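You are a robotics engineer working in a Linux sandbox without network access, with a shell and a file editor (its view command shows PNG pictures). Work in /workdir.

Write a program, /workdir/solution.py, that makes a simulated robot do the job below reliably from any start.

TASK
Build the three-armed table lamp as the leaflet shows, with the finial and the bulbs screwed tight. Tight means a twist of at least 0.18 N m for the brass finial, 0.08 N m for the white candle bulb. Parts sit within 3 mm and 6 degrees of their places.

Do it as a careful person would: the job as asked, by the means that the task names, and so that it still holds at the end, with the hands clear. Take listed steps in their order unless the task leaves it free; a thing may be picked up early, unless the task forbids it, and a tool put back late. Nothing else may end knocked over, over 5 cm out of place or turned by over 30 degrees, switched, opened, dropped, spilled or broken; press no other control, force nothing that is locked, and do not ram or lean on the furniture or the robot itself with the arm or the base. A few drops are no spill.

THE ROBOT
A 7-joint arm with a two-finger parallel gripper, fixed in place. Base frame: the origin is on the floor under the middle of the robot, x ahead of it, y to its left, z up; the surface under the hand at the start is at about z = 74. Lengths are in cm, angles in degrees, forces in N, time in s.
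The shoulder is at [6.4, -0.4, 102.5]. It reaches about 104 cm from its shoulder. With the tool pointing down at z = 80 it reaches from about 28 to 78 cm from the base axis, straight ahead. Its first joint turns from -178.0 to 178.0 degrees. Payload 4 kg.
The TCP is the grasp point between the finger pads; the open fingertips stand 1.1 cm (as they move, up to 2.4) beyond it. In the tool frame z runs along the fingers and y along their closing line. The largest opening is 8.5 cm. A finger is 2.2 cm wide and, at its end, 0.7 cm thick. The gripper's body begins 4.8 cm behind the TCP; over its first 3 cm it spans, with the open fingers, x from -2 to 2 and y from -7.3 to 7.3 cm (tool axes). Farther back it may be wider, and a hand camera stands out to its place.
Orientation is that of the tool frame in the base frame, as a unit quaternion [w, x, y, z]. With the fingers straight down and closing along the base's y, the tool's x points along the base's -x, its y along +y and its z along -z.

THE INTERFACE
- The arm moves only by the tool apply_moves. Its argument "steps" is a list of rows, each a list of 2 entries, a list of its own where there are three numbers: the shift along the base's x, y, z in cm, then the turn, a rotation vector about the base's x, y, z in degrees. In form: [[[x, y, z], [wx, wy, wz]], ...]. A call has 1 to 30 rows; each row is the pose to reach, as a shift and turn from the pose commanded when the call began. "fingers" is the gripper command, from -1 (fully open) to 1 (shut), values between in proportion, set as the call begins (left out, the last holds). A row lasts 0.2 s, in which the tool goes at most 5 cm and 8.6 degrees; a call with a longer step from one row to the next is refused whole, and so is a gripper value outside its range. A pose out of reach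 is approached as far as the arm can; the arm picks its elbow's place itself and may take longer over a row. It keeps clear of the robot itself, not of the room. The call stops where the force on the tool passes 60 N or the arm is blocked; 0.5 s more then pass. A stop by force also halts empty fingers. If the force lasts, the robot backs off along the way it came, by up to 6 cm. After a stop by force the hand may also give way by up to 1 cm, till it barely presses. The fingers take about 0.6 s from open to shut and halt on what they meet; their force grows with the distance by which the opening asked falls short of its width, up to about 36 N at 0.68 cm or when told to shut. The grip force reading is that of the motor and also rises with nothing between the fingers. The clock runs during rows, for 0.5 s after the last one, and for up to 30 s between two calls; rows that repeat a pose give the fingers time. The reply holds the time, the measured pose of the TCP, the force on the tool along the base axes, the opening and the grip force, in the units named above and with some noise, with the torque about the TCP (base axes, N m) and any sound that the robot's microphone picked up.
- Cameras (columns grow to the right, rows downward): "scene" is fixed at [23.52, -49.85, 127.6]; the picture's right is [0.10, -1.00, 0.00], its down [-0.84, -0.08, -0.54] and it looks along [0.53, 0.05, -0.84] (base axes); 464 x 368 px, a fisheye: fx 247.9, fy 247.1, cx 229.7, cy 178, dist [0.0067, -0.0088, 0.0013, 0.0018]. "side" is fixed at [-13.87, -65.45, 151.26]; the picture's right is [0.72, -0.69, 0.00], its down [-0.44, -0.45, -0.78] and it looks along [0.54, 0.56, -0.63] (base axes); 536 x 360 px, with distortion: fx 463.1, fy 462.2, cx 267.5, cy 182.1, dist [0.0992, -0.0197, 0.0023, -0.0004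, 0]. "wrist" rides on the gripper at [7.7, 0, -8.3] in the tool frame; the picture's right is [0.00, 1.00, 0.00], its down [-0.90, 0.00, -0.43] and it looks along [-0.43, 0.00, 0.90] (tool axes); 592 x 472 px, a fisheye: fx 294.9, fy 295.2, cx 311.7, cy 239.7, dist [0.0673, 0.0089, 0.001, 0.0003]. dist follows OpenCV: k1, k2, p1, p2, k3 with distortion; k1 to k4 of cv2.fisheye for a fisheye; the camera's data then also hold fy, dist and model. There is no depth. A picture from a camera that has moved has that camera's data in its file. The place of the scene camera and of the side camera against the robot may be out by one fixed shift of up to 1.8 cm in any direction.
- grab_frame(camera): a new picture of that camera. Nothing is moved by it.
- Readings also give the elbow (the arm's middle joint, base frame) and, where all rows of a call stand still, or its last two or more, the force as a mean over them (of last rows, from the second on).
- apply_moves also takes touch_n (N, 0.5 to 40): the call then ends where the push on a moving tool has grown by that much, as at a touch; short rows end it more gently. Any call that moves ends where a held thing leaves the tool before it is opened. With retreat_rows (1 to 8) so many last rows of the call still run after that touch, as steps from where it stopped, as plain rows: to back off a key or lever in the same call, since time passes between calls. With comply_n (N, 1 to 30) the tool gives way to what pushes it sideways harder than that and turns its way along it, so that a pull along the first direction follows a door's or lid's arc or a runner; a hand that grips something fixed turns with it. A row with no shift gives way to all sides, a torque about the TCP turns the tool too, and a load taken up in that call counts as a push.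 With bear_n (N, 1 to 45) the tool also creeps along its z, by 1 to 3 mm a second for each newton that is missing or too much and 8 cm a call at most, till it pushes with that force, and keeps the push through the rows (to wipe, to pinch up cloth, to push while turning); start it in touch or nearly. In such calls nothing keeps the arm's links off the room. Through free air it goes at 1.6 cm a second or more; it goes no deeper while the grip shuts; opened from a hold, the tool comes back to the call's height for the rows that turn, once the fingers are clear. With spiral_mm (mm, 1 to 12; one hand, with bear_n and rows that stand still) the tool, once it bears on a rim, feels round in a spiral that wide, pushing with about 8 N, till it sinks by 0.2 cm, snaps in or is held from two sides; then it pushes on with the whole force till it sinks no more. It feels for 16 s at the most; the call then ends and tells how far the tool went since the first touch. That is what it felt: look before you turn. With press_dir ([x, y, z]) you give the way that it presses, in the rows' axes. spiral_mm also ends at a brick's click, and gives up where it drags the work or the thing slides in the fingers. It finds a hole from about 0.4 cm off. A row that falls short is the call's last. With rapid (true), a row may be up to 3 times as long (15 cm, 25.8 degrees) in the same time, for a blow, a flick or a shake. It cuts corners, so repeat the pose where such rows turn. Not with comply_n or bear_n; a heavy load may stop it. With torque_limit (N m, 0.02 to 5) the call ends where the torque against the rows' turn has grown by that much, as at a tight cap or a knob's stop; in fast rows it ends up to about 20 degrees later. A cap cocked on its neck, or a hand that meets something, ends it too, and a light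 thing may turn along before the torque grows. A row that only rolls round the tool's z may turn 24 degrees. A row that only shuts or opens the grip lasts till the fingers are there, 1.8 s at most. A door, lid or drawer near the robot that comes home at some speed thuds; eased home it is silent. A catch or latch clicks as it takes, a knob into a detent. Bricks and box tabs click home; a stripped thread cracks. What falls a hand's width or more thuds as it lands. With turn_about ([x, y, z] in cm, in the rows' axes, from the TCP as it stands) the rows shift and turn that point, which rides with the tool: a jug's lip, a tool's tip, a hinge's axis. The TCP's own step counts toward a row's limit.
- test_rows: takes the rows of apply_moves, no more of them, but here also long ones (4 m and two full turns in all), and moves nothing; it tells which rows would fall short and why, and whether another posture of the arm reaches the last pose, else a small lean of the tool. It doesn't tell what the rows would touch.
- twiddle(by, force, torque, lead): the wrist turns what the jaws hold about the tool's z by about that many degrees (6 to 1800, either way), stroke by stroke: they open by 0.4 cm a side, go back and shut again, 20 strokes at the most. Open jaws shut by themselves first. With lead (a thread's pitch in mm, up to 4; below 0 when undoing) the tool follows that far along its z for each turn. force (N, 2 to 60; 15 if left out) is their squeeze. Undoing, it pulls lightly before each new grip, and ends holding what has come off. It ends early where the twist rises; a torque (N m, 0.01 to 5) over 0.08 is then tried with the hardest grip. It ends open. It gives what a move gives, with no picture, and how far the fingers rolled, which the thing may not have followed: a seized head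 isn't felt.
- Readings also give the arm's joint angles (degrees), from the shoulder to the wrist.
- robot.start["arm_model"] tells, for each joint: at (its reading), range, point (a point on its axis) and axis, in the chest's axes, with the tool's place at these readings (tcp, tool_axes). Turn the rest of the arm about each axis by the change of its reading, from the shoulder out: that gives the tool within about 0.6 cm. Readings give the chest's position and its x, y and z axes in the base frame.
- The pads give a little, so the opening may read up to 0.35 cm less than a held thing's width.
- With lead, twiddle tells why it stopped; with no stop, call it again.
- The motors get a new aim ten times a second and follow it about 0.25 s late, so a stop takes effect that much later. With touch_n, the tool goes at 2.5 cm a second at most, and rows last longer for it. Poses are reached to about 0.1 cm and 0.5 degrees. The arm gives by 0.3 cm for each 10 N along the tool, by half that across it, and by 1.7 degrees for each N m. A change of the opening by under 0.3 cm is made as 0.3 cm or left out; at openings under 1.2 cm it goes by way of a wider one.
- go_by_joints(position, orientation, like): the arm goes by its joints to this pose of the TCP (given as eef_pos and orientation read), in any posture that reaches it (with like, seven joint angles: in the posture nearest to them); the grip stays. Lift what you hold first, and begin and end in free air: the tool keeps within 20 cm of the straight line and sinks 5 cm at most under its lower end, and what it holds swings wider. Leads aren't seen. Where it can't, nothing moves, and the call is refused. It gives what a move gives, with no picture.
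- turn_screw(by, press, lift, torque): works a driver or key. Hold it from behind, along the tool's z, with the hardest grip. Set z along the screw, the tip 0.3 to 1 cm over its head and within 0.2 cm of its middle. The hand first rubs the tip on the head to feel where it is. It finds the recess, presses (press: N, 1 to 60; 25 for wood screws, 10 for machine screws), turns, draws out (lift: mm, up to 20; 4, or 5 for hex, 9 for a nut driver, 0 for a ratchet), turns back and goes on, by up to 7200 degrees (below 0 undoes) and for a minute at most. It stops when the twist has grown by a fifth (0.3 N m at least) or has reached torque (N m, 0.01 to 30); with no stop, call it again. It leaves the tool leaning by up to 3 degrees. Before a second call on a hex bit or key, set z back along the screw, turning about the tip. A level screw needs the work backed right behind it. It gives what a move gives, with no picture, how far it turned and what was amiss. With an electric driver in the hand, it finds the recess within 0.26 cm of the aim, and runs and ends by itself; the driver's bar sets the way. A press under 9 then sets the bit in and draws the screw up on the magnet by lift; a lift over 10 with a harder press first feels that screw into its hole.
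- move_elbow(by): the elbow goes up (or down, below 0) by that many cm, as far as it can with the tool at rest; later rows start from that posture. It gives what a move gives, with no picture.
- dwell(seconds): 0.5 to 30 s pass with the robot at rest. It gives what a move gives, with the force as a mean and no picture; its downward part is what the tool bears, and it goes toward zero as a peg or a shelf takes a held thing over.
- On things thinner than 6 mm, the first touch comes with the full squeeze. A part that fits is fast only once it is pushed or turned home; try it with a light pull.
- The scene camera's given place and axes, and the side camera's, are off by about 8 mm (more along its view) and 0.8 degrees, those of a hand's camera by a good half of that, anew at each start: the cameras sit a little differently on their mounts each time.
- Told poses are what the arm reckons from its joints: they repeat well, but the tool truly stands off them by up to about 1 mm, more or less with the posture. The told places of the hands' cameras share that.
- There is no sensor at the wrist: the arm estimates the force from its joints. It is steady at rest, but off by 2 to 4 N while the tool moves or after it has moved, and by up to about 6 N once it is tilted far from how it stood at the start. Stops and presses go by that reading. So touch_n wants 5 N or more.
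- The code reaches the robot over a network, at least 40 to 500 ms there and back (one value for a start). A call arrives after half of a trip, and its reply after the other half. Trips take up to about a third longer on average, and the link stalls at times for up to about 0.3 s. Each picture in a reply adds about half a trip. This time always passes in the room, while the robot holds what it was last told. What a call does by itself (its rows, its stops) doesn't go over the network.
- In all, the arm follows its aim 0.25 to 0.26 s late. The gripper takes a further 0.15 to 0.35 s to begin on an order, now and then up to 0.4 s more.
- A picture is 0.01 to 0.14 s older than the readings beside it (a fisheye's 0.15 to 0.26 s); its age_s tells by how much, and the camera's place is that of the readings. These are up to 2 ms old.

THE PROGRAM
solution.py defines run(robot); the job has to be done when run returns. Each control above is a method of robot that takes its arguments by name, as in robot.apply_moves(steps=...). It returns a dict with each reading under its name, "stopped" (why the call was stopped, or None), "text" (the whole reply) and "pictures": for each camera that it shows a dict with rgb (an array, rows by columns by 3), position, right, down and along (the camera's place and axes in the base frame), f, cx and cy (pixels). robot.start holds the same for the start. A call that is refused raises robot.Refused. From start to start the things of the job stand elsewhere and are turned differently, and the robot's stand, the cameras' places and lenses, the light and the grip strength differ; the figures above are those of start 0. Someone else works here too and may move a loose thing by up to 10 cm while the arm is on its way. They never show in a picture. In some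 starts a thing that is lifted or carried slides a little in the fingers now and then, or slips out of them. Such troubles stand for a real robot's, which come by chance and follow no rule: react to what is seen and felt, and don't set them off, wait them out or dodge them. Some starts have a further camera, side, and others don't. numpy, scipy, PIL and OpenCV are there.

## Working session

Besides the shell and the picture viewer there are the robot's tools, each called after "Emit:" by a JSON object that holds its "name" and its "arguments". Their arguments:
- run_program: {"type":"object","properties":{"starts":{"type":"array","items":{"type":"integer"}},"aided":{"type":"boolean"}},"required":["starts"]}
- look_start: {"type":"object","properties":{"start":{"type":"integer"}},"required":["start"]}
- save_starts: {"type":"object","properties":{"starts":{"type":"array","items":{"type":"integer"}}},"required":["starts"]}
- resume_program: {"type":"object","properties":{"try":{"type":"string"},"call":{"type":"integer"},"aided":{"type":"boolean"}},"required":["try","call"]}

Start 0 reads:
time_s: 0.0
eef_pos: [34.35, 30.6, 101.31]
orientation: [0.0, 0.0, 1.0, 0.0]
contact_force: [0.0, 0.0, 0.0]
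ft_torque: [0.0, 0.0, 0.0]
width: 8.51
grasp_force: 0.0
joint angles: [45.0, 16.8, -2.7, 92.8, 0.8, 70.5, 132.1]
elbow: [15.01, 8.2, 142.79]
chest position: [0.01, -0.0, 102.49]
chest axes: [[1.0, 0.0, 0.0], [0.0, 1.0, 0.0], [0.0, 0.0, 1.0]]
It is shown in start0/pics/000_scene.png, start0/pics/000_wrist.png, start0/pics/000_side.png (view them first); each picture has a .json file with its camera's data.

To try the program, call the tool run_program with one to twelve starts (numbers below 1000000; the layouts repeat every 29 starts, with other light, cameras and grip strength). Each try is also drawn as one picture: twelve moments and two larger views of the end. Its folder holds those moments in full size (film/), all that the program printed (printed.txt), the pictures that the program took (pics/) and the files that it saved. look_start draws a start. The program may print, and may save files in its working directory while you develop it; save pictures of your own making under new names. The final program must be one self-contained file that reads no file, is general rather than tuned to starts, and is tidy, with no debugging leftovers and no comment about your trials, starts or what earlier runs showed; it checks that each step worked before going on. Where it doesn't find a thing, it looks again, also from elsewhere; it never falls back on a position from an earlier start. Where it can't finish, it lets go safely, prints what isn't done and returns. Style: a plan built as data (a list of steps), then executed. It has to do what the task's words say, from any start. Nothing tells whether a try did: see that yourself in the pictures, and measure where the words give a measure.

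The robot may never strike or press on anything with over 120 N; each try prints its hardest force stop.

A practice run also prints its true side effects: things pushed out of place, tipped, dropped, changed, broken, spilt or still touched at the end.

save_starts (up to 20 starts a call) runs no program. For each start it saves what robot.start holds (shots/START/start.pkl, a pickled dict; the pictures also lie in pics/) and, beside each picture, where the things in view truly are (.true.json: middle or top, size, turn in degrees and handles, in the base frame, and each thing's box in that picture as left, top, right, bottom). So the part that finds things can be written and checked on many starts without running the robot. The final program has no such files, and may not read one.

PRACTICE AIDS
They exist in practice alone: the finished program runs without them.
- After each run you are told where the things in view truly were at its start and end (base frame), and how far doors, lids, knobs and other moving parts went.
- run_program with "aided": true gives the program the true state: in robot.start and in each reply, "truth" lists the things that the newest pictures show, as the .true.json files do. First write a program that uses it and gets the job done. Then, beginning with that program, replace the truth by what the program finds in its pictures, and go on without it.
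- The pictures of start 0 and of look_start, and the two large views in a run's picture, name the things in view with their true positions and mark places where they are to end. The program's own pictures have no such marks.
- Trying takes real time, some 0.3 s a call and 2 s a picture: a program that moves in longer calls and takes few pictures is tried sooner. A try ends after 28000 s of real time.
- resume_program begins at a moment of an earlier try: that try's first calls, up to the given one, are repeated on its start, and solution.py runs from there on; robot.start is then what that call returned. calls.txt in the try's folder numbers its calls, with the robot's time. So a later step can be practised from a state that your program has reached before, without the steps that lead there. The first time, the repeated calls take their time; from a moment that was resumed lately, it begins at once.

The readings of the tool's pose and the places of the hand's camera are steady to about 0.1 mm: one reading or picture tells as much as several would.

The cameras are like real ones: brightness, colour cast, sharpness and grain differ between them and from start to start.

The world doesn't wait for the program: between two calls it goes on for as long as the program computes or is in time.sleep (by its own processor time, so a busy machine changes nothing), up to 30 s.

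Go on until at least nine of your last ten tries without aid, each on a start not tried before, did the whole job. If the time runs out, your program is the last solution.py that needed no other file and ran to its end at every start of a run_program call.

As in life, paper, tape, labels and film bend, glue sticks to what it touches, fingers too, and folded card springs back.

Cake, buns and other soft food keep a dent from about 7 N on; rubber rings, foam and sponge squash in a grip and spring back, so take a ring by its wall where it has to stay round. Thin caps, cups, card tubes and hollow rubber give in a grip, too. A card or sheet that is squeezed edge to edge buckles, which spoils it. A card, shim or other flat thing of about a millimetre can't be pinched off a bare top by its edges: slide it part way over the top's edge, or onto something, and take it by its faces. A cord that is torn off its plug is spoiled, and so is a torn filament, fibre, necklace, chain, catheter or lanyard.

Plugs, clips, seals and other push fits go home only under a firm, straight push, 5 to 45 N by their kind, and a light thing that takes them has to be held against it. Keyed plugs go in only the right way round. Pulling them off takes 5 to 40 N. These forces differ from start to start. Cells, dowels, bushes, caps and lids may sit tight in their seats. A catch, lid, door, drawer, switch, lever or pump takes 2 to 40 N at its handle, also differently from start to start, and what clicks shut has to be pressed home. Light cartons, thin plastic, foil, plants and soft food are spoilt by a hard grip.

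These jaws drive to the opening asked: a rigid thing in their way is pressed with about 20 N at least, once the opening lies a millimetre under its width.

```bash
cd /workdir && ls -laR . | head -50 && cat start0/pics/*.json
```

```text
.:
total 16
drwxr-xr-x  4 agent agent 4096 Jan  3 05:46 .
drwxr-xr-x 22 root  root  4096 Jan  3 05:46 ..
drwxr-xr-x  2 agent agent 4096 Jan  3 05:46 pics
drwxr-xr-x  3 agent agent 4096 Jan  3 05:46 start0

./pics:
total 8
drwxr-xr-x 2 agent agent 4096 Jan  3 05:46 .
drwxr-xr-x 4 agent agent 4096 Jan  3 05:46 ..

./start0:
total 12
drwxr-xr-x 3 agent agent 4096 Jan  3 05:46 .
drwxr-xr-x 4 agent agent 4096 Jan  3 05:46 ..
drwxr-xr-x 2 agent agent 4096 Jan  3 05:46 pics

./start0/pics:
total 868
drwxr-xr-x 2 agent agent   4096 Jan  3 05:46 .
drwxr-xr-x 3 agent agent   4096 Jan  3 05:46 ..
-rw-r--r-- 1 agent agent    270 Jan  1  1970 000_scene.json
-rw-r--r-- 1 agent agent 257071 Jan  1  1970 000_scene.png
-rw-r--r-- 1 agent agent    277 Jan  1  1970 000_side.json
-rw-r--r-- 1 agent agent 283223 Jan  1  1970 000_side.png
-rw-r--r-- 1 agent agent    268 Jan  1  1970 000_wrist.json
-rw-r--r-- 1 agent agent 321679 Jan  1  1970 000_wrist.png
{"position": [23.52, -49.85, 127.6], "right": [0.0988, -0.9951, 0.0], "down": [-0.8401, -0.0834, -0.536], "along": [0.5334, 0.053, -0.8442], "f": 247.9, "cx": 229.7, "cy": 178.0, "fy": 247.1, "dist": [0.0067, -0.0088, 0.0013, 0.0018], "model": "fisheye", "age_s": 0.225}{"position": [-13.87, -65.45, 151.26], "right": [0.7203, -0.6937, 0.0], "down": [-0.4356, -0.4522, -0.7783], "along": [0.5399, 0.5606, -0.6279], "f": 463.1, "cx": 267.5, "cy": 182.1, "fy": 462.2, "dist": [0.0992, -0.0197, 0.0023, -0.0004, 0], "model": "radial", "age_s": 0.103}{"position": [26.66, 30.54, 109.59], "right": [0.0011, 1.0, 0.0002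], "down": [0.9022, -0.0011, 0.4313], "along": [0.4313, -0.0002, -0.9022], "f": 294.9, "cx": 311.7, "cy": 239.7, "fy": 295.2, "dist": [0.0673, 0.0089, 0.001, 0.0003], "model": "fisheye", "age_s": 0.227}
```

View /workdir/start0/pics/000_scene.png

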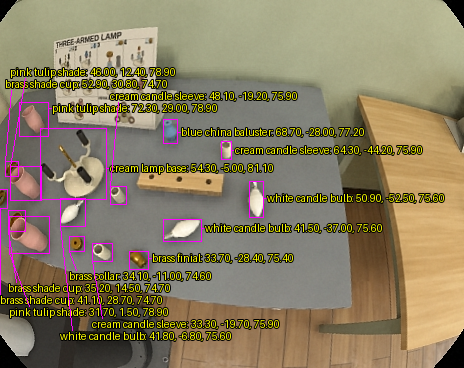

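View /workdir/start0/pics/000_wrist.png

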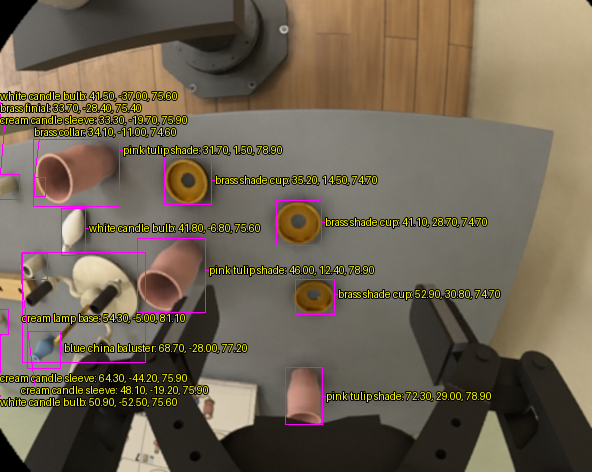

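View /workdir/start0/pics/000_side.png

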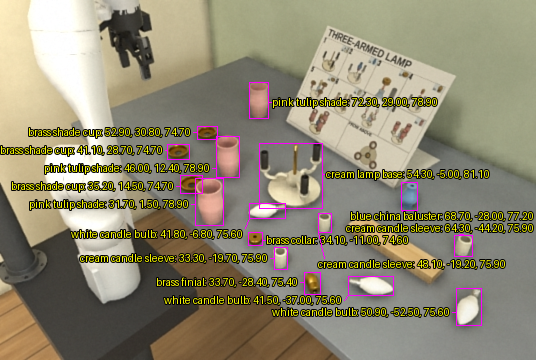

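Emit:
{"name": "save_starts", "arguments": {"starts": [0,1,2,3,4,5,6,7,8,9,10,11,12,13,14,15,16,17,18,19]}}

```text
shots/0: start.pkl, pics/000_scene.true.json, pics/000_wrist.true.json, pics/000_side.true.json
shots/1: start.pkl, pics/000_scene.true.json, pics/000_wrist.true.json, pics/000_side.true.json
shots/2: start.pkl, pics/000_scene.true.json, pics/000_wrist.true.json, pics/000_side.true.json
shots/3: start.pkl, pics/000_scene.true.json, pics/000_wrist.true.json, pics/000_side.true.json
shots/4: start.pkl, pics/000_scene.true.json, pics/000_wrist.true.json, pics/000_side.true.json
shots/5: start.pkl, pics/000_scene.true.json, pics/000_wrist.true.json, pics/000_side.true.json
shots/6: start.pkl, pics/000_scene.true.json, pics/000_wrist.true.json, pics/000_side.true.json
shots/7: start.pkl, pics/000_scene.true.json, pics/000_wrist.true.json, pics/000_side.true.json
shots/8: start.pkl, pics/000_scene.true.json, pics/000_wrist.true.json, pics/000_side.true.json
shots/9: start.pkl, pics/000_scene.true.json, pics/000_wrist.true.json, pics/000_side.true.json
shots/10: start.pkl, pics/000_scene.true.json, pics/000_wrist.true.json, pics/000_side.true.json
shots/11: start.pkl, pics/000_scene.true.json, pics/000_wrist.true.json, pics/000_side.true.json
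shots/12: start.pkl, pics/000_scene.true.json, pics/000_wrist.true.json, pics/000_side.true.json
shots/13: start.pkl, pics/000_scene.true.json, pics/000_wrist.true.json, pics/000_side.true.json
shots/14: start.pkl, pics/000_scene.true.json, pics/000_wrist.true.json, pics/000_side.true.json
shots/15: start.pkl, pics/000_scene.true.json, pics/000_wrist.true.json, pics/000_side.true.json
shots/16: start.pkl, pics/000_scene.true.json, pics/000_wrist.true.json, pics/000_side.true.json
shots/17: start.pkl, pics/000_scene.true.json, pics/000_wrist.true.json, pics/000_side.true.json
shots/18: start.pkl, pics/000_scene.true.json, pics/000_wrist.true.json, pics/000_side.true.json
shots/19: start.pkl, pics/000_scene.true.json, pics/000_wrist.true.json, pics/000_side.true.json
```

```bash
cd /workdir && ls -R shots | head -40; nproc; free -g; python3 -c "import sys, numpy, scipy, cv2, PIL; print(sys.version, numpy.__version__, scipy.__version__, cv2.__version__, PIL.__version__)"; pip list 2>/dev/null; which gcc g++ cc
```

```text
shots:
0
1
10
11
12
13
14
15
16
17
18
19
2
3
4
5
6
7
8
9

shots/0:
pics
start.pkl

shots/0/pics:
000_scene.json
000_scene.png
000_scene.true.json
000_side.json
000_side.png
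000_side.true.json
000_wrist.json
000_wrist.png
000_wrist.true.json

shots/1:
pics
start.pkl
2
               total        used        free      shared  buff/cache   available
Mem:               3           0           3           0           0           3
Swap:              0           0           0
3.13.15 (main, Aug  5 2026, 12:25:43) [GCC 15.3.0] 2.3.5 1.16.1 4.12.0 12.3.0which: no gcc in (/usr/local/sbin:/usr/local/bin:/usr/sbin:/usr/bin:/sbin:/bin)
which: no g++ in (/usr/local/sbin:/usr/local/bin:/usr/sbin:/usr/bin:/sbin:/bin)
which: no cc in (/usr/local/sbin:/usr/local/bin:/usr/sbin:/usr/bin:/sbin:/bin)
```

Emit:
{"name": "save_starts", "arguments": {"starts": [20,21,22,23,24,25,26,27,28,29,30,31]}}

```text
shots/20: start.pkl, pics/000_scene.true.json, pics/000_wrist.true.json, pics/000_side.true.json
shots/21: start.pkl, pics/000_scene.true.json, pics/000_wrist.true.json, pics/000_side.true.json
shots/22: start.pkl, pics/000_scene.true.json, pics/000_wrist.true.json, pics/000_side.true.json
shots/23: start.pkl, pics/000_scene.true.json, pics/000_wrist.true.json, pics/000_side.true.json
shots/24: start.pkl, pics/000_scene.true.json, pics/000_wrist.true.json, pics/000_side.true.json
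shots/25: start.pkl, pics/000_scene.true.json, pics/000_wrist.true.json, pics/000_side.true.json
shots/26: start.pkl, pics/000_scene.true.json, pics/000_wrist.true.json, pics/000_side.true.json
shots/27: start.pkl, pics/000_scene.true.json, pics/000_wrist.true.json, pics/000_side.true.json
shots/28: start.pkl, pics/000_scene.true.json, pics/000_wrist.true.json, pics/000_side.true.json
shots/29: start.pkl, pics/000_scene.true.json, pics/000_wrist.true.json, pics/000_side.true.json
shots/30: start.pkl, pics/000_scene.true.json, pics/000_wrist.true.json, pics/000_side.true.json
shots/31: start.pkl, pics/000_scene.true.json, pics/000_wrist.true.json, pics/000_side.true.json
```

```bash
cd /workdir && cat shots/0/pics/000_side.true.json; echo; python3 -c "
import pickle
s=pickle.load(open('shots/0/start.pkl','rb'))
for k,v in s.items():
    if k=='pictures':
        for c,p in v.items(): print(c,{a:(b if a!='rgb' else b.shape) for a,b in p.items()})
    else: print(k,repr(v))
"
```

```text
{"time_s": 0.0, "things": [{"name": "cream lamp base", "centre": [54.3, -5.0, 81.1], "size": [16.3, 15.8, 14.2], "yaw": -90.0, "tilt": 0, "foot_top_z": [74.0, 88.2], "box": [259, 143, 322, 208]}, {"name": "blue china baluster", "centre": [68.7, -28.0, 77.2], "size": [3.7, 3.5, 6.4], "yaw": -107.0, "tilt": 0, "foot_top_z": [74.0, 80.4], "box": [401, 182, 417, 210]}, {"name": "brass collar", "centre": [34.1, -11.0, 74.6], "size": [3.2, 3.0, 1.2], "yaw": -135.0, "tilt": 0, "foot_top_z": [74.0, 75.2], "box": [248, 232, 262, 245]}, {"name": "brass shade cup", "centre": [35.2, 14.5, 74.7], "size": [5.8, 5.7, 1.4], "yaw": 2.0, "tilt": 0, "foot_top_z": [74.0, 75.4], "box": [180, 175, 202, 193]}, {"name": "cream candle sleeve", "centre": [64.3, -44.2, 75.9], "size": [2.7, 2.6, 3.9], "yaw": -107.0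, "tilt": 0, "foot_top_z": [74.0, 77.9], "box": [454, 235, 472, 256]}, {"name": "pink tulip shade", "centre": [72.3, 29.0, 78.9], "size": [5.8, 5.8, 9.8], "yaw": -150.0, "tilt": 0, "foot_top_z": [74.0, 83.8], "box": [249, 82, 268, 118]}, {"name": "brass shade cup", "centre": [41.1, 28.7, 74.7], "size": [5.8, 5.7, 1.4], "yaw": -171.0, "tilt": 0, "foot_top_z": [74.0, 75.4], "box": [167, 144, 189, 159]}, {"name": "cream candle sleeve", "centre": [48.1, -19.2, 75.9], "size": [2.7, 2.6, 3.9], "yaw": -178.0, "tilt": 0, "foot_top_z": [74.0, 77.9], "box": [318, 213, 331, 232]}, {"name": "pink tulip shade", "centre": [31.7, 1.5, 78.9], "size": [5.8, 5.8, 9.8], "yaw": -153.0, "tilt": 0, "foot_top_z": [74.0, 83.8], "box": [195, 178, 223, 225]}, {"name": "brass shade cup", "centre": [52.9, 30.8, 74.7], "size": [5.8, 5.7, 1.4], "yaw": 21.0, "tilt": 0, "foot_top_z": [74.0, 75.4], "box": [197, 126, 217, 139]}, {"name": "cream candle sleeve", "centre": [33.3, -19.7, 75.9], "size": [2.7, 2.6, 3.9], "yaw": 150.0, "tilt": 0, "foot_top_z": [74.0, 77.9], "box": [274, 247, 287, 269]}, {"name": "pink tulip shade", "centre": [46.0, 12.4, 78.9], "size": [5.8, 5.8, 9.8], "yaw": 32.0, "tilt": 0, "foot_top_z": [74.0, 83.8], "box": [216, 136, 239, 177]}, {"name": "brass finial", "centre": [33.7, -28.4, 75.4], "size": [2.8, 2.8, 4.3], "yaw": -122.0, "tilt": 84, "foot_top_z": [73.8, 77.0], "box": [304, 272, 320, 294]}, {"name": "white candle bulb", "centre": [41.5, -37.0, 75.6], "size": [3.4, 3.4, 8.8], "yaw": 26.0, "tilt": 97, "foot_top_z": [72.8, 78.4], "box": [348, 276, 393, 295]}, {"name": "white candle bulb", "centre": [41.8, -6.8, 75.6], "size": [3.4, 3.4, 8.8], "yaw": -140.0, "tilt": 97, "foot_top_z": [72.8, 78.4], "box": [249, 203, 285, 218]}, {"name": "white candle bulb", "centre": [50.9, -52.5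, 75.6], "size": [3.4, 3.4, 8.8], "yaw": -94.0, "tilt": 97, "foot_top_z": [72.8, 78.4], "box": [456, 288, 481, 325]}]}
stopped None
text 'time_s: 0.0\neef_pos: [34.35, 30.6, 101.31]\norientation: [0.0, 0.0, 1.0, 0.0]\ncontact_force: [0.0, 0.0, 0.0]\nft_torque: [0.0, 0.0, 0.0]\nwidth: 8.51\ngrasp_force: 0.0\njoint angles: [45.0, 16.8, -2.7, 92.8, 0.8, 70.5, 132.1]\nelbow: [15.01, 8.2, 142.79]\nchest position: [0.01, -0.0, 102.49]\nchest axes: [[1.0, 0.0, 0.0], [0.0, 1.0, 0.0], [0.0, 0.0, 1.0]]'
time_s 0.0
eef_pos [34.35, 30.6, 101.31]
orientation [0.0, 0.0, 1.0, 0.0]
contact_force [0.0, 0.0, 0.0]
ft_torque [0.0, 0.0, 0.0]
width 8.51
grasp_force 0.0
joint angles [45.0, 16.8, -2.7, 92.8, 0.8, 70.5, 132.1]
elbow [15.01, 8.2, 142.79]
chest position [0.01, -0.0, 102.49]
chest axes [[1.0, 0.0, 0.0], [0.0, 1.0, 0.0], [0.0, 0.0, 1.0]]
scene {'position': array([ 23.52, -49.85, 127.6 ]), 'right': array([ 0.0988, -0.9951,  0.    ]), 'down': array([-0.8401, -0.0834, -0.536 ]), 'along': array([ 0.5334,  0.053 , -0.8442]), 'f': 247.9, 'cx': 229.7, 'cy': 178.0, 'fy': 247.1, 'dist': array([ 0.0067, -0.0088,  0.0013,  0.0018]), 'model': 'fisheye', 'age_s': 0.225, 'rgb': (368, 464, 3)}
wrist {'position': array([ 26.66,  30.54, 109.59]), 'right': array([1.1e-03, 1.0e+00, 2.0e-04]), 'down': array([ 0.9022, -0.0011,  0.4313]), 'along': array([ 4.313e-01, -2.000e-04, -9.022e-01]), 'f': 294.9, 'cx': 311.7, 'cy': 239.7, 'fy': 295.2, 'dist': array([0.0673, 0.0089, 0.001 , 0.0003]), 'model': 'fisheye', 'age_s': 0.227, 'rgb': (472, 592, 3)}
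side {'position': array([-13.87, -65.45, 151.26]), 'right': array([ 0.7203, -0.6937,  0.    ]), 'down': array([-0.4356, -0.4522, -0.7783]), 'along': array([ 0.5399,  0.5606, -0.6279]), 'f': 463.1, 'cx': 267.5, 'cy': 182.1, 'fy': 462.2, 'dist': array([ 0.0992, -0.0197,  0.0023, -0.0004,  0.    ]), 'model': 'radial', 'age_s': 0.103, 'rgb': (360, 536, 3)}
arm_model {'at': [44.98, 16.79, -2.68, 92.79, 0.83, 70.46, 132.15], 'range': [[-175.0, 175.0], [-126.0, 126.0], [-175.0, 175.0], [2.0, 145.0], [-175.0, 175.0], [-117.0, 117.0], [-175.0, 175.0]], 'point': [[6.0, 0.0, -12.84], [6.38, -0.38, 0.0], [11.13, 3.46, 20.14], [14.96, 8.19, 40.29], [27.67, 23.18, 33.32], [34.36, 30.58, 29.77], [34.35, 30.59, 13.03]], 'axis': [[0.0, 0.0, 1.0], [-0.7069, 0.7073, 0.0], [-0.2043, -0.2042, -0.9574], [-0.7378, 0.6749, 0.0135], [-0.6326, -0.6983, 0.3348], [-0.7411, 0.6713, -0.0002], [0.0001, 0.0004, 1.0]], 'slides': [False, False, False, False, False, False, False], 'tcp': [34.35, 30.58, -1.18], 'tool_axes': [[-1.0, 0.0004, 0.0001], [0.0004, 1.0, -0.0004], [-0.0001, -0.0004, -1.0]]}
```

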